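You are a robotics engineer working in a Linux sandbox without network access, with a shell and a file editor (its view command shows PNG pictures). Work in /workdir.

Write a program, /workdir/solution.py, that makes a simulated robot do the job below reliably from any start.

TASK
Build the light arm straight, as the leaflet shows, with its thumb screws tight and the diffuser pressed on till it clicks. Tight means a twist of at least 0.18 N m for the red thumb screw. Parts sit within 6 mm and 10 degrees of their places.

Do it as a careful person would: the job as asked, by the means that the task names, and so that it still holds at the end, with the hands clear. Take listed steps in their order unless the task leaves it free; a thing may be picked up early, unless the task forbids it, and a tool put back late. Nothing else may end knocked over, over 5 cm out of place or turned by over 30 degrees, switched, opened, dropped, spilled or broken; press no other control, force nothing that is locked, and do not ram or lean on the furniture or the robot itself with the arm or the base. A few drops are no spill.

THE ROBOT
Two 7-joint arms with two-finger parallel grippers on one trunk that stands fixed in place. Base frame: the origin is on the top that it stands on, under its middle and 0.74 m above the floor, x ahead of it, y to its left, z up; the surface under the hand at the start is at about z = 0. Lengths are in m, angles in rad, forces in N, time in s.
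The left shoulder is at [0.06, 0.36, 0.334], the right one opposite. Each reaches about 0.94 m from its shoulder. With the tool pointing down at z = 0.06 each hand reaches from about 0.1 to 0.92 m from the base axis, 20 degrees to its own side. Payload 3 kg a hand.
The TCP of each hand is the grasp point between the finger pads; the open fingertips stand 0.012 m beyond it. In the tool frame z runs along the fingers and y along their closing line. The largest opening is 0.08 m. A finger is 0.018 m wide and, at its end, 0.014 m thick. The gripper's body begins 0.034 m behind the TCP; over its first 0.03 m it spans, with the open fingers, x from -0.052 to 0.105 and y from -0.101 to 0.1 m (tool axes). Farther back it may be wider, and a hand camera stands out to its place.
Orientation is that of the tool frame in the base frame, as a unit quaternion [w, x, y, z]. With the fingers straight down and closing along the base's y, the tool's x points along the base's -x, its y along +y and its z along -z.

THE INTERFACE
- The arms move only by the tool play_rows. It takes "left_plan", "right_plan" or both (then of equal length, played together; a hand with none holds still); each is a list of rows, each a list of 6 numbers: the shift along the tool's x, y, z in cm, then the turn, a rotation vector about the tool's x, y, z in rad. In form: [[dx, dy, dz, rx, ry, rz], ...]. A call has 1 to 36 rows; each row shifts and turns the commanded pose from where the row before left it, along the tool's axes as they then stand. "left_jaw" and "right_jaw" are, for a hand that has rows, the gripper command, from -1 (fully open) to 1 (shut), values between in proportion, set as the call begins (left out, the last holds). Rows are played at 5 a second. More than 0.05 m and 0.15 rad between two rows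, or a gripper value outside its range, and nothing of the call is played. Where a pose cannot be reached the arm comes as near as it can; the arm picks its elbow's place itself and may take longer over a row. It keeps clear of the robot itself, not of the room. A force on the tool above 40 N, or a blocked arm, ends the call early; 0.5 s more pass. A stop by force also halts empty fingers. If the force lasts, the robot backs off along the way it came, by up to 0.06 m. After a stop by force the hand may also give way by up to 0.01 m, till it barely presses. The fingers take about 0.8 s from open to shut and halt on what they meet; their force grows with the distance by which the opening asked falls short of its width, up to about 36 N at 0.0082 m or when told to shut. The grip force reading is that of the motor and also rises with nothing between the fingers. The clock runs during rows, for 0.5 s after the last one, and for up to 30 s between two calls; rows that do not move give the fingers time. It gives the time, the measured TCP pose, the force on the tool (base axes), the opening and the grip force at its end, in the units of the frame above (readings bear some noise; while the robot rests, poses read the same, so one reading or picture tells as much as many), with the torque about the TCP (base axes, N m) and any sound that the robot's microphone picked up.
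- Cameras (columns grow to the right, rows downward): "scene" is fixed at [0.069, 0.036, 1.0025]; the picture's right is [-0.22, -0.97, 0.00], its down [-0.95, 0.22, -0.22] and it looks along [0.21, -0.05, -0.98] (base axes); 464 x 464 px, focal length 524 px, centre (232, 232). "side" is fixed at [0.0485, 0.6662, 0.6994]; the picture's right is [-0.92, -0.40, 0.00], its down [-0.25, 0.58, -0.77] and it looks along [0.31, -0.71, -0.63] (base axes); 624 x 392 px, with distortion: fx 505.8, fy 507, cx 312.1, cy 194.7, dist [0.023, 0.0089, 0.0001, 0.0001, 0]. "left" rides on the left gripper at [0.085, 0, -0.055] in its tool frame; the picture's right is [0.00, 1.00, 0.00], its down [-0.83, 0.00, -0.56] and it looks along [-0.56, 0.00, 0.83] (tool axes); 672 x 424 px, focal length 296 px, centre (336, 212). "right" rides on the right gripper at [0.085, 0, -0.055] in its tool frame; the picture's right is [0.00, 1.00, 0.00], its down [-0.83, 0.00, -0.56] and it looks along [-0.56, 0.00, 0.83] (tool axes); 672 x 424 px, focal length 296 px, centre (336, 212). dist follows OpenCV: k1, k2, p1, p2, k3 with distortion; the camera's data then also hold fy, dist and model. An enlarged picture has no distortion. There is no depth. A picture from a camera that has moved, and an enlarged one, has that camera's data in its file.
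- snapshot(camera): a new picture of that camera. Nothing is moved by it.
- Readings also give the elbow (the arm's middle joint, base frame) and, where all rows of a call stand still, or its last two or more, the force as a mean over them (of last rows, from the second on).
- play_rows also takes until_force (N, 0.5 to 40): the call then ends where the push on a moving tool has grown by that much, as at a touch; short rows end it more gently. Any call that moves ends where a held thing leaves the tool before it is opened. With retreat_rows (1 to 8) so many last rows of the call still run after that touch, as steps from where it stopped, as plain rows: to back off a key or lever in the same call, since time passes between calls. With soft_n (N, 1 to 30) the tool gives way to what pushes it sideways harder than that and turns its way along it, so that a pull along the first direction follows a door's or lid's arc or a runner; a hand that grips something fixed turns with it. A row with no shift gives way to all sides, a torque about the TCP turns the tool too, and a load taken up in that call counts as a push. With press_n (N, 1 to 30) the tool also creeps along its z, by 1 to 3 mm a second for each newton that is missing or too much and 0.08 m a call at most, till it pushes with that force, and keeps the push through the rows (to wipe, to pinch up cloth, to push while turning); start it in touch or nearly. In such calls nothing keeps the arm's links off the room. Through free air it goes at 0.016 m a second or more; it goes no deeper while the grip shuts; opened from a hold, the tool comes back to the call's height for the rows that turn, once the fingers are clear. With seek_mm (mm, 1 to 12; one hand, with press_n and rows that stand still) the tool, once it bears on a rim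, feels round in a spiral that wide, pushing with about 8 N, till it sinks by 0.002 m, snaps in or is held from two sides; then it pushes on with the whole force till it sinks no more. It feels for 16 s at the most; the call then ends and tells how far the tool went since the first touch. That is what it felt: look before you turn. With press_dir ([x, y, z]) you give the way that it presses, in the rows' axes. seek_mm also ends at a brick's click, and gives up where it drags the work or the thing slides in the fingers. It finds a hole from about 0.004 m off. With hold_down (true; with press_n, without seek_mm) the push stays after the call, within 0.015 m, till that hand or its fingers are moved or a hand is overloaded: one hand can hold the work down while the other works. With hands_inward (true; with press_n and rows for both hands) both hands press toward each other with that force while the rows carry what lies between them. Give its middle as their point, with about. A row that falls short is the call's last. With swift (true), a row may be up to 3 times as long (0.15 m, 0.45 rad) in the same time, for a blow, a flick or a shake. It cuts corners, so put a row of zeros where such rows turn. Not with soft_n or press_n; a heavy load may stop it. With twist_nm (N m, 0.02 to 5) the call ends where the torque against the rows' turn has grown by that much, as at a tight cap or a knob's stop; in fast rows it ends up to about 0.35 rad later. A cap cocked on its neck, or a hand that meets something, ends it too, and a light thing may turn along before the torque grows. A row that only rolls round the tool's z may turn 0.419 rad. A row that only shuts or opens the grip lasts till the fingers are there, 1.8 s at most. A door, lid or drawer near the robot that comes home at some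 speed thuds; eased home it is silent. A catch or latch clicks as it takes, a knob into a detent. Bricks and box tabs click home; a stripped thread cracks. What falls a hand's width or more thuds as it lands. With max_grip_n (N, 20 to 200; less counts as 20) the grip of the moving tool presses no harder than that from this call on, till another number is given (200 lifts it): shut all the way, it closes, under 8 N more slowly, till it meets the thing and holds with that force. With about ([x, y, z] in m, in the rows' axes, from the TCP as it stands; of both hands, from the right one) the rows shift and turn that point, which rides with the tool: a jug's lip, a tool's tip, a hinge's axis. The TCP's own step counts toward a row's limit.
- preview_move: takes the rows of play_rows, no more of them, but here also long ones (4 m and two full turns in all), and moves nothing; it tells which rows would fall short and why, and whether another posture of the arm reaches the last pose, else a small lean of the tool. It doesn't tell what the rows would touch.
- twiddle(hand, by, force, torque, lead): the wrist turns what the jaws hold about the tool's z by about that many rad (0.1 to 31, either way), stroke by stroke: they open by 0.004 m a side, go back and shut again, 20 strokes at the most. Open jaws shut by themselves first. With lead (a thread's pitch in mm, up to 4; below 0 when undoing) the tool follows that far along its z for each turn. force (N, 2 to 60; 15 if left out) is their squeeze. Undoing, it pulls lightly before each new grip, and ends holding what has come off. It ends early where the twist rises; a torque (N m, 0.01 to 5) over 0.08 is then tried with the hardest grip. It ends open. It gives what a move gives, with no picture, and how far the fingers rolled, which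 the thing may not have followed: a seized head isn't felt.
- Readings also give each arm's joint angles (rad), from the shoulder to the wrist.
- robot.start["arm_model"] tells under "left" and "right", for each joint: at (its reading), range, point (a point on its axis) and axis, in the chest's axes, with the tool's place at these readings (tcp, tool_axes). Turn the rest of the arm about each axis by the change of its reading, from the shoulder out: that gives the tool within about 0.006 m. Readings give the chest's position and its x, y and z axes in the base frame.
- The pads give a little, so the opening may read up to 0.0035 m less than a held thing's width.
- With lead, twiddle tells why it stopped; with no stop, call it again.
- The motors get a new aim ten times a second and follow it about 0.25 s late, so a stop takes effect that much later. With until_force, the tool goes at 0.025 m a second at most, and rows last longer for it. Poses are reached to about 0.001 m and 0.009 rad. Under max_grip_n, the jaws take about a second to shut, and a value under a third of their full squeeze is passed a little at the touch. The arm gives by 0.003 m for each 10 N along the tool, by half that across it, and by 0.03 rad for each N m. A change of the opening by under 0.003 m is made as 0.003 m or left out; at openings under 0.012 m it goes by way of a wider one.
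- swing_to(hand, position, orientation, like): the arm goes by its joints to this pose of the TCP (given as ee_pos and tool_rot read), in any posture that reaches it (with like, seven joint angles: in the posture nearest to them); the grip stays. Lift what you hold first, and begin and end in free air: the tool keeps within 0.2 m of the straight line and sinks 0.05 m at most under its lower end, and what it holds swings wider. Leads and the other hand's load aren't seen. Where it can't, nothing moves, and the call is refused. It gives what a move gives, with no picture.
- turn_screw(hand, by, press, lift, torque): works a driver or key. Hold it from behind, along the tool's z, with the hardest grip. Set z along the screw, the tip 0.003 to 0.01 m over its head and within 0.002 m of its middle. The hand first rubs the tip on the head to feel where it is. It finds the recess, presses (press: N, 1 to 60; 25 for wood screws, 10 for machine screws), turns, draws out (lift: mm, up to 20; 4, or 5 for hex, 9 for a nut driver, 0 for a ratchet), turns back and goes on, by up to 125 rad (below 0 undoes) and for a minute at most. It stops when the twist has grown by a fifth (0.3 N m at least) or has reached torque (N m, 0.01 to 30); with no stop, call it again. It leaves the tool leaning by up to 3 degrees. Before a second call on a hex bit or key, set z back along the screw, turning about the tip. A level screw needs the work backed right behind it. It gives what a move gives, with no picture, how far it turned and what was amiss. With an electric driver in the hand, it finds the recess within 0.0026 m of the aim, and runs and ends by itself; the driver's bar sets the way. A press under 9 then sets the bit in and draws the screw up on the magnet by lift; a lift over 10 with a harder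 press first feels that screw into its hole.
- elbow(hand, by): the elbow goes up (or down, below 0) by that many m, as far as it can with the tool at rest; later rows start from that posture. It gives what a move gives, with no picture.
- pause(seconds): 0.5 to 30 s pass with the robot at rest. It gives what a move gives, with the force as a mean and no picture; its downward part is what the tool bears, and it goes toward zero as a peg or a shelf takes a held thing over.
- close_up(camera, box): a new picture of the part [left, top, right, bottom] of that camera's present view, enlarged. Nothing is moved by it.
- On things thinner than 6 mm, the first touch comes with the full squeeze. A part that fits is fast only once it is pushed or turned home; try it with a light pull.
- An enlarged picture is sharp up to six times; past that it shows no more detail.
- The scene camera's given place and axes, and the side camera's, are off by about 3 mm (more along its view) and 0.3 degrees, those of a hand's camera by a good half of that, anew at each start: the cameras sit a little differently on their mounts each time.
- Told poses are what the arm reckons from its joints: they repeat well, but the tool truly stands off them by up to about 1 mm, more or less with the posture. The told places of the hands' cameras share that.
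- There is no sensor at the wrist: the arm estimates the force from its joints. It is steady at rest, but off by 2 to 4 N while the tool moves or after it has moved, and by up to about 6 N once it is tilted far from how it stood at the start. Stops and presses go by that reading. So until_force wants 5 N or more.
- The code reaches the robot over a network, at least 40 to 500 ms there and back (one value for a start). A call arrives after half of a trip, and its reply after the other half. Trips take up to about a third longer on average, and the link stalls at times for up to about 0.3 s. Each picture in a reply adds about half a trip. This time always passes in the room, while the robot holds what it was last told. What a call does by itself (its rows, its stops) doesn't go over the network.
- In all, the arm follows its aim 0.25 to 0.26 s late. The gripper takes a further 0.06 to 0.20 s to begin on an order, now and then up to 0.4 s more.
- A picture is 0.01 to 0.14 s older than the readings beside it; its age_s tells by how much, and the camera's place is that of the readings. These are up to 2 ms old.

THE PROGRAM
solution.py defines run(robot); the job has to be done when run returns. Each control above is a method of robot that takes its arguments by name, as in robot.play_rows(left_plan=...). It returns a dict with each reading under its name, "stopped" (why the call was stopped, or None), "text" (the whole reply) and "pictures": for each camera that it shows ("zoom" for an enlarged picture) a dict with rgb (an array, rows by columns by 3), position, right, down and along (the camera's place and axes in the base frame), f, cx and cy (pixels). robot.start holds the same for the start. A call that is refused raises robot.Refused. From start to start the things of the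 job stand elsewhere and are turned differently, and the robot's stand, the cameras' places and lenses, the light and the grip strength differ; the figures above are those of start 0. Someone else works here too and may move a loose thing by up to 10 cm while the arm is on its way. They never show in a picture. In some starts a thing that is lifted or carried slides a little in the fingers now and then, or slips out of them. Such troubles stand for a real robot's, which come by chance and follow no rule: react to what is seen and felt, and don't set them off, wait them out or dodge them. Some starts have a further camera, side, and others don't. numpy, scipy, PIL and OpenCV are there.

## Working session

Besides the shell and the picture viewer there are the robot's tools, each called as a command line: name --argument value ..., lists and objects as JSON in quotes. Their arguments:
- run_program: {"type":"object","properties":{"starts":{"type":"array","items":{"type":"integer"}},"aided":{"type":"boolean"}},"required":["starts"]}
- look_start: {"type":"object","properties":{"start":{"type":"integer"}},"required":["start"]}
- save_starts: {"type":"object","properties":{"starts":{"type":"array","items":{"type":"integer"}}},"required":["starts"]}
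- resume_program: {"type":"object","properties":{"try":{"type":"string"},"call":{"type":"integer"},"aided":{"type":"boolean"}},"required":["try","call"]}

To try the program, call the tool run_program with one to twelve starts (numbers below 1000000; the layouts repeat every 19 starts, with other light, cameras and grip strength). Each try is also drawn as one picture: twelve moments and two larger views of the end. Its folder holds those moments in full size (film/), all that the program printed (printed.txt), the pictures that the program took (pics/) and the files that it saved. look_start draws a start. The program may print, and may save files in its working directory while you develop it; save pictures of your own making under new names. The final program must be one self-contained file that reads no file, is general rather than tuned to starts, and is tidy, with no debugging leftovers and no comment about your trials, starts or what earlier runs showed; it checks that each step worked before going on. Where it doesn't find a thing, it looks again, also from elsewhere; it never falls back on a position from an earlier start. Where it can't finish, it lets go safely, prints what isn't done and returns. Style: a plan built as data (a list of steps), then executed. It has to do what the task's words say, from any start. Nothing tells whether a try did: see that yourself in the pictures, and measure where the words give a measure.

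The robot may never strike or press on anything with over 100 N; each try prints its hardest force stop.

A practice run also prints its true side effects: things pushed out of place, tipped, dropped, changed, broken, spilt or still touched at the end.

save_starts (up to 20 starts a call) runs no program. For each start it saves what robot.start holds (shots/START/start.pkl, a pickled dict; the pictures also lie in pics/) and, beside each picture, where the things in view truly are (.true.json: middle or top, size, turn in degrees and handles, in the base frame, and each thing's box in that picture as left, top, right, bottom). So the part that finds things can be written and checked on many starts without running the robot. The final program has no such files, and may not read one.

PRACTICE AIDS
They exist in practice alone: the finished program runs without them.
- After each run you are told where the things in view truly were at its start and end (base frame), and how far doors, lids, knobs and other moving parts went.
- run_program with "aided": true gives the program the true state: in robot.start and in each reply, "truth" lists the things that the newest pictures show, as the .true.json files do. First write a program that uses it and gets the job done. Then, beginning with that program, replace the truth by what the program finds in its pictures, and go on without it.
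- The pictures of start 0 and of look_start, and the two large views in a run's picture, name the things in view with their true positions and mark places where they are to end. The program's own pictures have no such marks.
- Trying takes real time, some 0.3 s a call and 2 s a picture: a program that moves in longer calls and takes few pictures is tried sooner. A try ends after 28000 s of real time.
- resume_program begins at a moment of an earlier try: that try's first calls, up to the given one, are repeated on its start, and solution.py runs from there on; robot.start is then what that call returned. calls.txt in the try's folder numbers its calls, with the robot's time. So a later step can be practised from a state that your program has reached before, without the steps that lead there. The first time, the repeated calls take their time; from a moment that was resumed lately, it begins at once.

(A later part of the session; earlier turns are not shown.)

```bash
cd /workdir && cat src/grasps.py
```

```text
# ---------------------------------------------------------------- grasps
MOST_LEAN = 0.8
LEAST_SPREAD = 1.53
WIDE, NARROW = 14 * MM, 7 * MM
STEP_BACK = pose([0, 0, -0.06])
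FINGERTIP = 13.5 * MM
DETOUR = {"direct": 0.0, "hand over": 1.5, "set aside": 5.0}


@dataclass(eq=False)
class Grasp:
    """The tool's pose in the frame of a thing that it holds, and the width between the pads."""
    tool: np.ndarray
    width: float
    cost: float = 0.0


@dataclass
class Visit:
    """A pose for a hand close to the table, with the opening that it has room for."""
    hand: str
    tool: np.ndarray
    opening: float
    cost: float
    grasp: Grasp


@dataclass
class Goal:
    """The poses at which a thing may be put, how far the tool may lean there, and how far it must be able to roll."""
    poses: list
    lean: float
    roll: float = 0.0


def lean_of(tool):
    return np.arccos(np.clip(-tool[2, 2], -1, 1))


def strain(grasp, tool):
    return grasp.cost + 2 * lean_of(tool) ** 2


def carried(tool, thing, before):
    """A tool pose that was meant for a thing as it lay before, for the thing as it lies now."""
    now = frame(thing.T[:3, 3], thing.T[:3, 2], before[:3, 0]) if thing.kind in (SCREW, DIFFUSER) else thing.T
    return now @ inv(before) @ tool


def spun(T, count=12):
    return [T @ turn(z=k * 2 * np.pi / count) for k in range(count)]


def pinches(kind, up):
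    """Where a thing can be pinched: middle (mm), closing line, width (mm), how far past the TCP the middle lies (mm), cost."""
    level = np.arctan2(up[1], up[0]) + np.pi / 2
    all_round = [np.array([np.cos(a), np.sin(a), 0]) for a in level + np.arange(6) * np.pi / 6]
    if kind is SCREW:
        for across in all_round if abs(up[2]) > 0.9 else all_round[:1]:
            yield (0, 0, -6), across, 25.4, (7, 3, 9.5), 0
            for z in (-26, -24, -22):
                yield (0, 0, z), across, 10, (4, 6, 8), 0.1 * (z + 26)
        yield (0, 0, -6), UP, 12, (18.5,), 0
    elif kind is DIFFUSER:
        for across in all_round:
            yield (0, 0, 5.6), across, 48, (8.2, 6.5, 10.5), 0
    elif kind is LAMP:
        for a in np.radians([0, -25, 25, -50, 50]):
            yield (0, 0, 7), np.array([np.sin(a), np.cos(a), 0]), 46, (7.3, 9.5, 13.3), 0.3 * abs(a)
        yield (-36, 0, 12.5), np.array([0, 1, 0]), 16, (6, 9), 0.6
    else:
        for x in np.array([0, -0.5, 0.5, -1, 1]) * (kind.fork / MM - 18):
            yield (x, 0, 8.75), np.array([0, 1, 0]), 15.4, (6, 8.5, 11.5), 0.015 * abs(x)
            yield (x, 0, 8.75), UP, 17.5, (7, 9), 0.015 * abs(x)


def grasps(kind, up, least_spread=0.0, most_spread=MOST_LEAN):
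    """The grasps on a thing that come at it within these angles of a direction in its frame."""
    for middle, closing, width, depths, cost in pinches(kind, up):
        first = -UP if abs(closing[2]) < 0.5 else unit(up[2] * UP - up + 1e-6)
        for angle in np.radians(np.arange(0, 360, 10)):
            z = rot(closing * angle) @ first
            if least_spread <= np.arccos(np.clip(-z @ up, -1, 1)) <= most_spread:
                for side in (1, -1):
                    for rank, depth in enumerate(depths):
                        tool = frame((np.array(middle) - depth * z) * MM, z, np.cross(side * closing, z))
                        knob_hidden = kind is SCREW and tool[2, 0] < -0.5 and middle[2] < -KNOB / MM
                        yield Grasp(tool, width * MM, cost + 0.15 * rank + 0.8 * knob_hidden)


def clears_itself(kind, grasp):
    return hand_distance(grasp.tool, grasp.width + 4 * MM, kind.points) > 1.4 * MM


def leeway(tool, opening, thing):
    """How near the hand comes to the thing that it has come for, on its way down to this pose."""
    return min(hand_distance(moved(tool, height * way_up(tool)), opening, thing.points) for height in np.arange(0, 25, 4) * MM)


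def hands_fit(a, b):
    """Whether two hands have room to hold a thing with these grasps at once."""
    return all(hand_distance(one.tool, one.width + spare, hand_points(other.tool, other.width + spare)) > 2 * MM
               and hand_distance(one.tool, one.width, apply(other.tool, BODY_POINTS)) > 8 * MM
               for one, other in ((a, b), (b, a)) for spare in (0, WIDE))


class Planner:
    """Works out how to take, pass on and put down things."""

    def __init__(self, arms, world):
        self.arms, self.world = arms, world

    def ground_gap(self, tool, opening):
        P = hand_points(tool, opening)
        return (P[:, 2] - self.world.ground(P, 2 * MM)).min()

    def off_ground(self, tool, opening, most):
        """The pose raised, by this much at most, till the fingertips are clear of the ground."""
        return moved(tool, np.clip(1.7 * MM - self.ground_gap(tool, opening), 0, most) * UP)

    def room(self, tool, opening, without):
        """How near the hand comes to the ground, and to other things, on its way down to this pose."""
        world = self.world
        others = np.vstack([thing.points for thing in world.things(without) if thing not in self.arms.held.values()])
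        P, ground = hand_points(tool, opening), self.ground_gap(tool, opening)
        least = min(world.leaflet.distance(P).min() - 2 * MM, world.mounts.distance(P).min() - 4 * MM)
        for height in (0, 8 * MM, 16 * MM, 28 * MM, 40 * MM):
            if min(ground, least) > 0:
                least = min(least, hand_distance(moved(tool, height * way_up(tool)), opening, others))
        return ground, least

    def visits(self, hands, tool, grasp, thing, roll=0.0):
        """The ways in which these hands can come to a pose from above."""
        for spare, cost in ((WIDE, 0), (NARROW, 0.4)):
            ground, least = self.room(tool, grasp.width + spare, [thing])
            if ground > 1.2 * MM and least > (4 if cost == 0 else 1.5) * MM:
                cost += strain(grasp, tool) + (2 * MM / least) ** 2 + (1 * MM / ground) ** 2
                return [Visit(hand, tool, grasp.width + spare, cost + 0.5 * found[1] + self.arms.whim(), grasp) for hand in hands
                        if (found := self.arms.postures(hand, [above(tool), tool], alone=True, roll=roll))]
        return []

    def placing(self, hands, thing, grasp, goal, enough=7, drop=0.0):
        """The best way to bring a thing that is held so to its goal, or to this drop above it at most; or None."""
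        found = []
        for tool in sorted((T @ grasp.tool for T in goal.poses), key=lambda tool: tool[0, 0]):
            if lean_of(tool) <= goal.lean and len(found) < enough:
                found += self.visits(hands, self.off_ground(tool, grasp.width + WIDE, drop), grasp, thing, goal.roll)
        return min(found, key=lambda visit: visit.cost, default=None)

    def taking_over(self, giver, thing, grasp, goal, offered=False):
        """The grasp with which the other hand can take a held thing over and bring it to its goal, or None.

        A thing that is already offered has to be within that hand's reach where it is.
        """
        up = goal.poses[0][2, :3]
        options = [other for other in grasps(thing.kind, -grasp.tool[:3, 2], LEAST_SPREAD, np.pi)
                   if -other.tool[:3, 2] @ up >= np.cos(goal.lean)
                   and (thing.kind not in (SCREW, LAMP) or abs(other.tool[:3, 1] @ grasp.tool[:3, 1]) > 0.95)]
        for other in sorted(options, key=lambda other: other.cost + 3 * np.arccos(min(1, -other.tool[:3, 2] @ up))):
            way_in = [thing.T @ other.tool @ STEP_BACK, thing.T @ other.tool]
            if (hands_fit(grasp, other) and clears_itself(thing.kind, other)
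                    and (not offered or self.arms.postures(OTHER[giver], way_in))
                    and self.placing([OTHER[giver]], thing, other, goal, 1)):
                return other
        return None

    def onward(self, visit, thing, goal, route):
        """What it costs to go on from a pick by this route, or None."""
        if route == "direct":
            place = self.placing([visit.hand], thing, visit.grasp, goal, 2)
            return place and place.cost
        if route == "hand over":
            other = self.taking_over(visit.hand, thing, visit.grasp, goal)
            if not (other and self.meeting(visit.hand, visit.grasp, other)):
                return None
            return 0.5 + other.cost + 3 * lean_of(goal.poses[0] @ other.tool)
        return 0.5

    def descents(self, tool, grasp, thing):
        """The visits to a pose round a thing on which the open fingers get past the thing itself."""
        if not clears_itself(thing.kind, grasp) or leeway(tool, grasp.width + WIDE, thing) < MM:
            return []
        return [replace(visit, cost=visit.cost + (1.5 * MM / spare) ** 2) for visit in self.visits(HANDS, tool, grasp, thing)
                if (spare := leeway(tool, visit.opening, thing)) > MM]

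    def picking(self, thing, goal):
        """The best way to pick a thing up, in view of what is to become of it; or None."""
        up, options = thing.T[2, :3], []
        for grasp in grasps(thing.kind, up):
            slope = np.arcsin(grasp.tool[:3, 1] @ up)
            for righted in (0, slope / 2, slope) if thing.kind is SCREW and 0.1 < abs(slope) < 0.4 else (0,):
                options.append((Grasp(grasp.tool, grasp.width, grasp.cost + 4 * abs(righted)),
                                thing.T @ grasp.tool @ turn(x=righted)))
        options.sort(key=lambda option: strain(*option))
        best, least, visits = None, np.inf, {}
        for route, detour in DETOUR.items() if goal else [("set aside", 0)]:
            rated = 0
            for grasp, tool in options:
                if strain(grasp, tool) + detour + 0.9 > least or rated >= 12:
                    break
                lean = goal and lean_of(goal.poses[0] @ grasp.tool)
                if route == "direct" and lean > goal.lean or route == "hand over" and lean < LEAST_SPREAD - goal.lean:
                    continue
                if grasp not in visits:
                    visits[grasp] = self.descents(tool, grasp, thing)
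                for visit in visits[grasp]:
                    if (rest := self.onward(visit, thing, goal, route)) is not None:
                        rated += 1
                        if visit.cost + detour + rest < least:
                            best, least = visit, visit.cost + detour + rest
        return best

    def dragging(self, thing):
        """How shut fingers can bear on a thing's top and draw it into the open: a visit and a shift; or None."""
        world, P, options = self.world, thing.points + 2 * MM * UP, []
        around = world.things([thing]) + [world.mounts, world.leaflet]
        spot = apply(thing.T, [0, 0, -30 * MM if thing.kind is SCREW else 8 * MM])
        spot[2] = thing.points[np.linalg.norm((P - spot)[:, :2], axis=1) < 8 * MM, 2].max() + FINGERTIP

        def space(shift, others):
            return min(other.distance(P + shift).min() for other in others)

        shut, tightest = Grasp(np.eye(4), 0), min(space(0, around + [world.board]), MM) - 0.5 * MM
        for heading, length in product(np.arange(12) * np.pi / 6, (0.03, 0.06)):
            way = np.array([np.cos(heading), np.sin(heading), 0])
            if any(space(part * length * way, around + [world.board]) < tightest for part in np.linspace(0.2, 1, 5)):
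                continue
            gain = 40 * min(space(length * way, around), 0.06)
            for tool in [T for lean in (0, 0.3, 0.6) for T in spun(frame(spot, -UP - np.tan(lean) * way, way), 4)]:
                if leeway(moved(tool, MM * UP), 0, thing) > MM:
                    options += [(visit.cost - gain, visit, length * way) for visit in self.visits(HANDS, tool, shut, thing)
                                if self.visits([visit.hand], moved(tool, length * way), shut, thing)]
        return min(options, key=lambda option: option[0])[1:] if options else None

    def meeting(self, giver, grasp, other):
        """Poses for the giving hand at which the other one can take over, best first."""
        a, b = grasp.tool[:3, 2], other.tool[:3, 2]
        downs = [unit(a + b)] if a @ b > -0.875 else [side * unit(np.cross(grasp.tool[:3, 1], a - b)) for side in (1, -1)]
        headings = (np.pi / 2 if giver == "left" else -np.pi / 2) + np.radians([0, -25, 25, -50, 50])
        options = []
        for down, height, heading, bias in product(downs, (0.15, 0.22), headings, (0, -0.3, 0.3)):
            between = frame((grasp.tool[:3, 3] + other.tool[:3, 3]) / 2, down, a - b)
            T = tool_down([self.world.board.middle[0], 0, height], heading) @ turn(y=bias) @ inv(between)
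            give, take = T @ grasp.tool, T @ other.tool
            first = self.arms.postures(giver, [give], alone=True)
            second = first and self.arms.postures(OTHER[giver], [take @ STEP_BACK, take], other=first[0][0])
            if second:
                options.append((first[1] + second[1] + 10 * height + self.arms.whim(), give))
        return [give for _, give in sorted(options, key=lambda option: option[0])]

    def free_places(self, thing):
        """Places on even ground, away from other things, from the leaflet and from where the light arm grows."""
        world, radius = self.world, thing.kind.radius
        P = np.mgrid[0.18:0.46:0.015, -0.33:0.33:0.015, 0:1].reshape(3, -1).T
        line = apply(world.board.T, np.linspace([0, 0, 0], [0.23, 0, 0], 24))
        others = np.vstack([other.points[::5] for other in world.things([thing])])
        free = np.minimum(cKDTree(others[:, :2]).query(P[:, :2])[0], cKDTree(line[:, :2]).query(P[:, :2])[0] - 0.025) - radius
        good = (np.abs(world.inside_board(P)) > radius + 4 * MM) & (world.leaflet.distance(P) > 0.12) & (free > 0.012)
        merit = np.minimum(free, 0.04) - 0.07 * np.linalg.norm(P - [0.29, 0, 0], axis=1) - 0.3 * np.maximum(0.25 - P[:, 0], 0)
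        P[:, 2] = world.ground(P)
        places = []
        for p in P[good][np.argsort(-merit[good])]:
            if all(np.linalg.norm(p - q) > 0.04 for q in places):
                places.append(p)
        return places

    def setting_aside(self, hand, thing, grasp):
        """How to put a held thing on a free place, lying as nearly as it will by itself as the hand allows; or None."""
        up, ups = -grasp.tool[:3, 2], thing.kind.ups
        if thing.kind is SCREW:
            side = up + 0.1 * grasp.tool[:3, 0]
            ups = apply(turn(z=np.arctan2(side[1], side[0])), ups[:3])
        nearest = max(ups, key=lambda axis: axis @ up)
        lean = np.arccos(min(1, nearest @ up))
        for drop, angle in product((2.5 * MM, 12 * MM), (min(lean, MOST_LEAN - 0.02), min(lean, MOST_LEAN) / 2, 0)):
            axis, found = rot(unit(np.cross(up, nearest)) * angle) @ up, []
            for place in self.free_places(thing):
                goal = Goal([thing.kind.lying(axis, yaw, place) for yaw in np.arange(8) * np.pi / 4], MOST_LEAN)
                if len(found) < 4 and (visit := self.placing([hand], thing, grasp, goal, 8, drop)):
                    found.append((visit.cost + 0.3 * len(found), visit))
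            if found:
                return min(found, key=lambda pair: pair[0])[1]
        return None
```

```bash
cd /workdir && cat src/eyes.py; sed -n 85,130p src/world.py; sed -n 192,204p src/shapes.py; sed -n 198,218p src/vision.py
```

```text
# ---------------------------------------------------------------- looking
FLAT = dict(shift=(0.02, 0.02, 0.1 * MM), tilt=(0.001, 0.001, 0.1))
TABLE_HALVES = [np.array([[x, side * y, 0] for x in (0.1, 0.58) for y in (-0.06, 0.42)]) for side in (1, -1)]
LOOKOUTS = [(hand, tool_down([x, side * y, 0.3], side * heading)) for x, y, heading in (
    (0.35, 0.12, 0), (0.3, 0.0, -1.6), (0.35, 0.36, 0), (0.3, 0.05, 3.1), (0.36, 0.3, 1.6))
    for hand, side in (("left", 1), ("right", -1))]


def slides(T, tool):
    """Poses that a thing may have slid to from T between the pads."""
    return [tool @ pose([x, 0, z]) @ turn(y=angle) @ inv(tool) @ T
            for x, z, angle in product((-6 * MM, 0, 6 * MM), (0, 5 * MM), (-0.3, 0, 0.3))]


class Eyes:
    """Finds and measures things with the cameras, allowing for how each one really sits on its mount."""

    def __init__(self, robot, arms, world):
        self.robot, self.arms, self.world = robot, arms, world
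        self.lens, self.told, self.grey = {}, {}, {}
        self.error = {camera: np.eye(4) for camera in ("scene",) + HANDS}

    def carrier(self, camera):
        return np.eye(4) if camera == "scene" else self.arms.tool(camera)

    def expected(self, camera, carrier):
        """The geometry of the camera's whole view with its hand at that pose."""
        return View(self.lens[camera], carrier @ self.error[camera] @ self.told[camera], self.grey[camera])

    def hiders(self, camera, *without):
        return self.world.solids(without) + self.arms.solids(camera)

    def view(self, camera, points=None, border=0.0):
        """A new picture, enlarged to show these points with a border round them."""
        self.arms.call("pause", seconds=0.5)
        if camera not in self.lens:
            picture = self.lens[camera] = self.robot.snapshot(camera=camera)["pictures"][camera]
            self.told[camera] = inv(self.carrier(camera)) @ camera_pose(picture)
            self.grey[camera] = np.full(3, np.median(picture["rgb"]))
        whole = self.expected(camera, self.carrier(camera))
        size = np.array(whole.shape[::-1])
        low, span = np.zeros(2), size
        if points is not None:
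            uv = whole.project(points)
            extent = np.ptp(uv, axis=0) + 2 * border / abs(whole.pixel(points.mean(0)))
            span = size * np.clip((extent / size).max(), 1 / 6, 1)
            low = np.clip((uv.min(0) + uv.max(0) - span) / 2, 0, size - span)
        box = np.round([*low, *(low + span)]).astype(int).tolist()
        picture = self.robot.close_up(camera=camera, box=box)["pictures"]["zoom"]
        told = self.told[camera]
        view = View(picture, camera_pose(picture) @ inv(told) @ self.error[camera] @ told, self.grey[camera])
        if self.world.leaflet:
            bare = view.mask(self.world.board.solids) & ~view.mask(self.hiders(camera), 5)
            if bare.mean() > 0.15:
                self.grey[camera] = np.median(picture["rgb"][bare], axis=0)
        return View(picture, view.camera, self.grey[camera])

    def calibrate(self, hand):
        """Learns from the pads of its open hand where a camera really sits."""
        self.arms.jaws(hand, 0.08)
        kind = pads(self.arms.opening(hand))
        for heading in (0, 0.8, -0.8):
            if not self.arms.go(hand, [tool_down(PARKED[hand][:3, 3] - [0.12, 0, 0.02], heading)]):
                continue
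            view = self.view(hand, apply(self.arms.tool(hand), kind.corners), 8 * MM)
            T = self.arms.tool(hand)
            for reach in (7 * MM, 3 * MM):
                T, share = fit(view, kind, T, (), reach, (3 * MM,) * 3, (0.001,) * 3)
            if share > 0.5:
                self.error[hand] = inv(T) @ self.arms.tool(hand) @ self.error[hand]
                return self.arms.park(hand)
        raise Trouble(f"the {hand} camera does not see its fingers")

    def find_board(self):
        """Finds the board, which carries the grip and the screw holder, and the leaflet behind it."""
        for camera in ("scene", "scene") + HANDS:
            if camera != "scene":
                self.arms.use(camera)
                self.arms.go(camera, [tool_down([0.32, 0, 0.42], 0)])
            view = self.view(camera, np.vstack(TABLE_HALVES) if camera == "scene" else None)
            hiders = self.arms.solids(camera)
            plate = find_plate(view, (0.24, 0.54), (0.2, 0.5), np.radians(np.arange(-6, 7, 2)))
            T = moved(plate @ turn(z=-np.pi / 2) @ pose(-BOARD.middle * [1, 1, 0]), BOARD_TOP * UP)
            self.grey[camera] = np.median(view.picture["rgb"][view.mask(Thing(BOARD, T).solids)], axis=0)
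            view = View(view.picture, view.camera, self.grey[camera])
            T, share = fit(view, BOARD, T, hiders, 8 * MM, **FLAT)
            foot = find_plate(view, (0.06, 0.42), plate[0, 3] + np.array([0.15, 0.3]), np.radians(np.arange(-12, 13, 2)))
            foot, foot_share = fit(view, LEAFLET, foot @ pose([-0.03, 0, 0]), hiders, 10 * MM, **FLAT)
            if share > 0.4 and foot_share > 0.15:
                self.world.set_board(T)
                self.world.built, self.world.leaflet = [Thing(GRIP, T)], Thing(LEAFLET, foot)
                return camera
        raise Trouble("the board and the leaflet are not to be seen")

    def measure_grip(self, camera):
        """Measures the grip from close by, and makes the camera that found the board agree."""
        world, grip = self.world, self.world.built[0]
        for hand, heading in (("left", 0), ("left", -1.5), ("right", 0), ("right", 1.5)):
            self.arms.use(hand)
            if not self.arms.go(hand, [tool_down(grip.middle * [1, 1, 0] + [-0.02, 0, HOVER], heading)]):
                continue
            view = self.view(hand, grip.points, 15 * MM)
            T = grip.T
            for reach in (12 * MM, 6 * MM, 2 * MM):
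                T, share = fit(view, GRIP, T, self.hiders(hand, grip), reach, (0.02, 0.02, 0.5 * MM), (0.002, 0.002, 0.1))
            if share > 0.5:
                level = pose([*T[:2, 3], BOARD_TOP]) @ turn(z=yaw_of(T))
                change = level @ inv(grip.T)
                if camera == "scene":
                    self.error[camera] = change @ self.error[camera]
                grip.T, world.leaflet.T = T, change @ world.leaflet.T
                return world.set_board(level)
        raise Trouble("the hand grip is not in its cradle")

    def survey(self):
        """Brings the loose things up to date, from above and, for any that are missing, with the hands' cameras."""
        world = self.world
        for hand in HANDS:
            self.arms.park(hand)
        held = [thing for thing in world.loose if thing in self.arms.held.values()]
        known, world.loose = [thing for thing in world.loose if thing not in held], list(held)
        for half in TABLE_HALVES:
            world.search(self.view("scene", half), self.hiders("scene"))
        for old in known[:]:
            for i, new in enumerate(world.loose):
                if new.kind is old.kind and new not in held and old.distance(new.points).max() < 7 * MM:
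                    world.loose[i] = old if old.inspected else new
                    known.remove(old)
                    break
        for old in known:
            if world.missing(old.kind):
                world.loose.append(old)
        for hand, tool in LOOKOUTS:
            if any(world.missing(kind) for kind in PARTS) and not self.arms.held[hand]:
                self.arms.use(hand)
                if self.arms.go(hand, [tool]):
                    world.search(self.view(hand), self.hiders(hand))

    def recognise(self, hand, thing):
        """Finds out anew how a loose thing lies, if the hand's camera sees it near where it was."""
        view = self.view(hand, thing.points, 15 * MM)
        hiders = self.hiders(hand, thing)
        maps = self.world.maps(view, hiders)
        score, T = self.world.identify(view, maps, thing.kind, view.project(thing.middle), hiders, [thing.T])
        if score >= SURE:
            thing.T, thing.inspected = T, True
        return score >= SURE

    def vantages(self, thing):
        """Hands and tool poses for a look at a thing, best first: unhidden, in an easy posture, from a telling side."""
        options, points = [], thing.points[::9]
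        others = self.world.solids([thing])
        length = thing.T[:3, 2 if thing.kind is SCREW else 0] * (thing.kind is not DIFFUSER)
        slant = 0.8 if thing.kind is SCREW else 0
        for heading in np.arange(12) * np.pi / 6:
            way = np.array([np.cos(heading), np.sin(heading), 0])
            for ahead, cost in ((0.04, 0), (0, 0.3), (0.08, 0.7), (-0.04, 1)):
                tool = tool_down(thing.middle * [1, 1, 0] - ahead * way + (HOVER + 0.005) * UP, heading)
                view = self.expected("left", tool)
                cost += 6 * hidden(view, points, in_the_way(view, thing.kind, thing.T, others), 2 * MM).mean()
                cost += 2 * (abs(way @ length) - slant) ** 2 + self.arms.whim()
                options += [(cost + found[1], hand, tool) for hand in HANDS
                            if not self.arms.held[hand] and (found := self.arms.postures(hand, [tool], alone=True))]
        return [option[1:] for option in sorted(options, key=lambda option: option[0])]

    def inspect(self, thing):
        """Measures a loose thing and its near neighbours from close by."""
        tried = []
        for hand, tool in self.vantages(thing):
            if len(tried) == 2:
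                break
            if any(gap(tool, other)[1] < 0.8 for other in tried):
                continue
            self.arms.use(hand)
            if not self.arms.go(hand, [tool]):
                continue
            if self.recognise(hand, thing):
                whole = self.expected(hand, tool)
                for other in self.world.loose:
                    if (not other.inspected and thing.distance(other.points).min() < 0.04
                            and whole.shows(whole.project(other.points)).all()):
                        self.recognise(hand, other)
                return
            tried.append(tool)
        self.world.forget(thing)
        raise Trouble(f"the {thing.kind.name} is no longer where it was")

    def refit(self, hand, thing, reach=3 * MM, tilt=(0.004, 0.004, 0.03)):
        """Measures a thing whose pose is nearly known. False if it is not there."""
        view = self.view(hand, thing.points, 2 * reach)
        terms = self.hiders(hand, thing), reach, (reach, reach, reach / 3), tilt
        jointed = thing in self.world.built
        T, share = best_fit(view, thing.kind, [thing.T], *terms, jointed=jointed)
        if share < 0.78:
            beside = [moved(thing.T, reach * np.array([np.cos(a), np.sin(a), 0])) for a in np.arange(6) * np.pi / 3]
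            second = best_fit(view, thing.kind, beside, *terms, jointed=jointed)
            T, share = max((T, share + 0.05), second, key=lambda pair: pair[1])
        if share > 0.45:
            thing.T = T
            self.arms.note_hold(thing)
        return share > 0.45

    def see_held(self, hand):
        """Measures how a thing sits in the hand. False if it can't be made out."""
        thing, tool = self.arms.held[hand], self.arms.tool(hand)
        view = self.view(hand, thing.points, 10 * MM)
        if abs(self.arms.opening(hand) - self.arms.gauge[hand]) > 3.5 * MM:
            return False
        spindle = thing.kind is SCREW and abs(thing.T[:3, 2] @ tool[:3, 1]) < 0.7
        axes = frame((0, 0, 0), thing.T[:3, 2], np.cross(tool[:3, 1], thing.T[:3, 2])) if spindle else tool
        terms = self.arms.solids(hand), 4 * MM, (4 * MM, MM, 4 * MM), (0.02, 0.2, 0.3 if spindle else 0.02), axes[:3, :3]
        T, share = best_fit(view, thing.kind, [thing.T], *terms)
        if share < 0.65:
            T, share = max((T, share + 0.1), best_fit(view, thing.kind, slides(thing.T, tool), *terms), key=lambda pair: pair[1])
        if share > 0.4:
            thing.T = T
            self.arms.note_hold(thing)
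        return share > 0.4

    def see_offered(self, hand, thing):
        """Measures where the thing that the other hand holds is, as this hand reckons it. False if it isn't there."""
        view = self.view(hand, thing.points, 8 * MM)
        terms = self.arms.solids(hand), 5 * MM, (2 * MM,) * 3, (0.02, 0.02, 0.3 if thing.kind is SCREW else 0.02)
        T, share = best_fit(view, thing.kind, [thing.T], *terms, thing.T[:3, :3])
        if share < 0.65:
            T, share = best_fit(view, thing.kind, slides(thing.T, self.arms.tool(OTHER[hand])), *terms, thing.T[:3, :3])
        if share > 0.4:
            thing.T = T
            self.arms.note_hold(thing)
        return share > 0.4
        prior = pose(middle, rot(np.cross(T[:3, :3] @ up, UP)) if flat else np.eye(3)) @ pose(-middle) @ T
        ray = middle - view.eye
        prior = moved(prior, -ray / ray[2] * self.altitude(apply(prior, kind.points)))
        tilt = 0.004 if flat else 0.1
        return fit(view, kind, prior, hiders, 2 * MM, (5 * MM, 5 * MM, 1 * MM), (tilt, tilt, 0.2))

    def propped(self, P):
        """Whether a thing with these points lies off the ground, on the holder or on what has been built."""
        return any(thing.distance(P).min() < 2 * MM for thing in [self.holder] + self.built) and bool(self.altitude(P) > 4 * MM)

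    def plausibility(self, kind, T):
        """Near 1 for a pose in which a thing rests on the ground or in the holder; the usual ways up come first."""
        P = apply(T, kind.points)
        if kind is SCREW and T[2, 2] > 0.9 and self.holder.distance(P).min() < -5 * MM:
            return 1 / (1 + ((T - self.holder.T @ HOLDER_SEATS[0])[2, 3] / (8 * MM)) ** 2)
        usual = 1.0 if (T[2, 2] > 0.8) != (kind is SCREW) else 0.85 if kind is DIFFUSER else 0.92
        return usual * (0.85 if self.propped(P) else 1 / (1 + (self.altitude(P) / (8 * MM)) ** 2))

    def identify(self, view, maps, kind, uv, hiders, known=()):
        """The best pose for a thing of this kind near a pixel, and how well it agrees with the picture."""
        place = view.on_level(uv, BOARD_TOP + 10 * MM)
        place[2] = self.ground(place)
        guesses = []
        for up in kind.ups:
            round_ = kind in (SCREW, DIFFUSER) and abs(up[2]) > 0.9
            tried = [match(view, maps, kind, kind.lying(up, yaw, place), kind.radius)
                     for yaw in np.arange(1 if round_ else 24) * np.pi / 12]
            best = int(np.argmax([total for total, _, _ in tried]))
            guesses += [tried[best]] + ([tried[best - 12]] if kind.fork else [])
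        most, terms = max(total for total, _, _ in guesses), (hiders, 5 * MM, (8 * MM, 8 * MM, 4 * MM), (0.2,) * 3)
        free = [best_fit(view, kind, [T], *terms) for T in [T for total, _, T in guesses if total > 0.6 * most] + list(known)]
        if kind is DIFFUSER:
            free += [fit(view, kind, T @ DIFFUSER_FLIP, *terms) for T, _ in free]
        fits = [self.rested(view, kind, T, hiders) for T, _ in free]
        fits += [(T, share) for T, share in free if self.propped(apply(T, kind.points))]
        for seat in HOLDER_SEATS if kind is SCREW else ():
            T = self.holder.T @ seat
            if np.linalg.norm(view.project(T[:3, 3]) - uv) * view.pixel(T[:3, 3]) < 0.025:
                fits.append(best_fit(view, kind, [T], hiders, 4 * MM, (2 * MM, 2 * MM, 1 * MM), (0.02, 0.02, 1)))
        sums = [match(view, maps, kind, T, 0) for T, _ in fits]
        most = max([1e-9] + [total for total, _, _ in sums])
        rated = [((share + total / most) / 2 * np.clip(filled / 0.4, 0, 1) * np.clip(share / 0.4, 0, 1)
                  * self.plausibility(kind, T), T) for (T, share), (total, filled, _) in zip(fits, sums)]
        return max(rated, key=lambda pair: pair[0], default=(0.0, None))

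    def search(self, view, hiders):


def pads(opening):
    """The hand's two dark pads, behind what hides them and their uneven inner faces."""
    covers, dark = [], []
    for s in (1, -1):
        y = opening / MM / 2
        covers += [block((-11, 11), (s * (y - 2), s * (y + 2)), (-8, 13)), block((-10, 10), (s * (y + 7.5), s * (y + 16)), (-14, -6))]
        dark.append(Solid([[x * MM, s * (y + side) * MM, z * MM] for side in (0, 9.5)
                           for x, z in ((8.8, -5.45), (8.8, 9.67), (6, 11.7), (-8.8, 9.5), (-8.8, -5.45))]))
    return Kind("pads", {None: covers, "dark": dark})


    return T, np.average(agreement, weights=1 + 2 * lamp_prongs)


def best_fit(view, kind, guesses, *terms, jointed=False):
    """The best of the fits from several guesses. The round things are also tried with their lobes or free prongs turned."""
    spins = {SCREW: (0, 0.26, -0.26), LAMP: (0,) if jointed else (0, 0.17, -0.17, 0.36, -0.36)}.get(kind, (0,))
    fits = [(*fit(view, kind, T @ turn(z=spin), *terms), spin) for T in guesses for spin in spins]
    return max(fits, key=lambda found: found[1] - 0.05 * (kind is LAMP and found[2] != 0))[:2]


def find_plate(view, size, xs, yaws):
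    """The pose of a grey rectangle on the blue table whose middle has its x in this range."""
    cell, best = 2 * MM, (-np.inf, None)
    grid = np.stack(np.meshgrid(np.arange(-0.1, 0.9, cell), np.arange(-0.6, 0.6, cell), [0], indexing="ij"), -1)[:, :, 0]
    for yaw in yaws:
        P = apply(turn(z=yaw), grid)
        uv = view.project(P)
        top = view.sample(likeness("grey", view.rgb), uv)
        top = np.clip(top - np.median(top[100:300, 150:450]), -0.4, 0.4) * view.shows(uv)
        inner, edge, outer = (cv2.boxFilter(top, -1, tuple(int(side / cell) + grow for side in size[::-1]),
                                            normalize=False) for grow in (-10, 0, 10))
```

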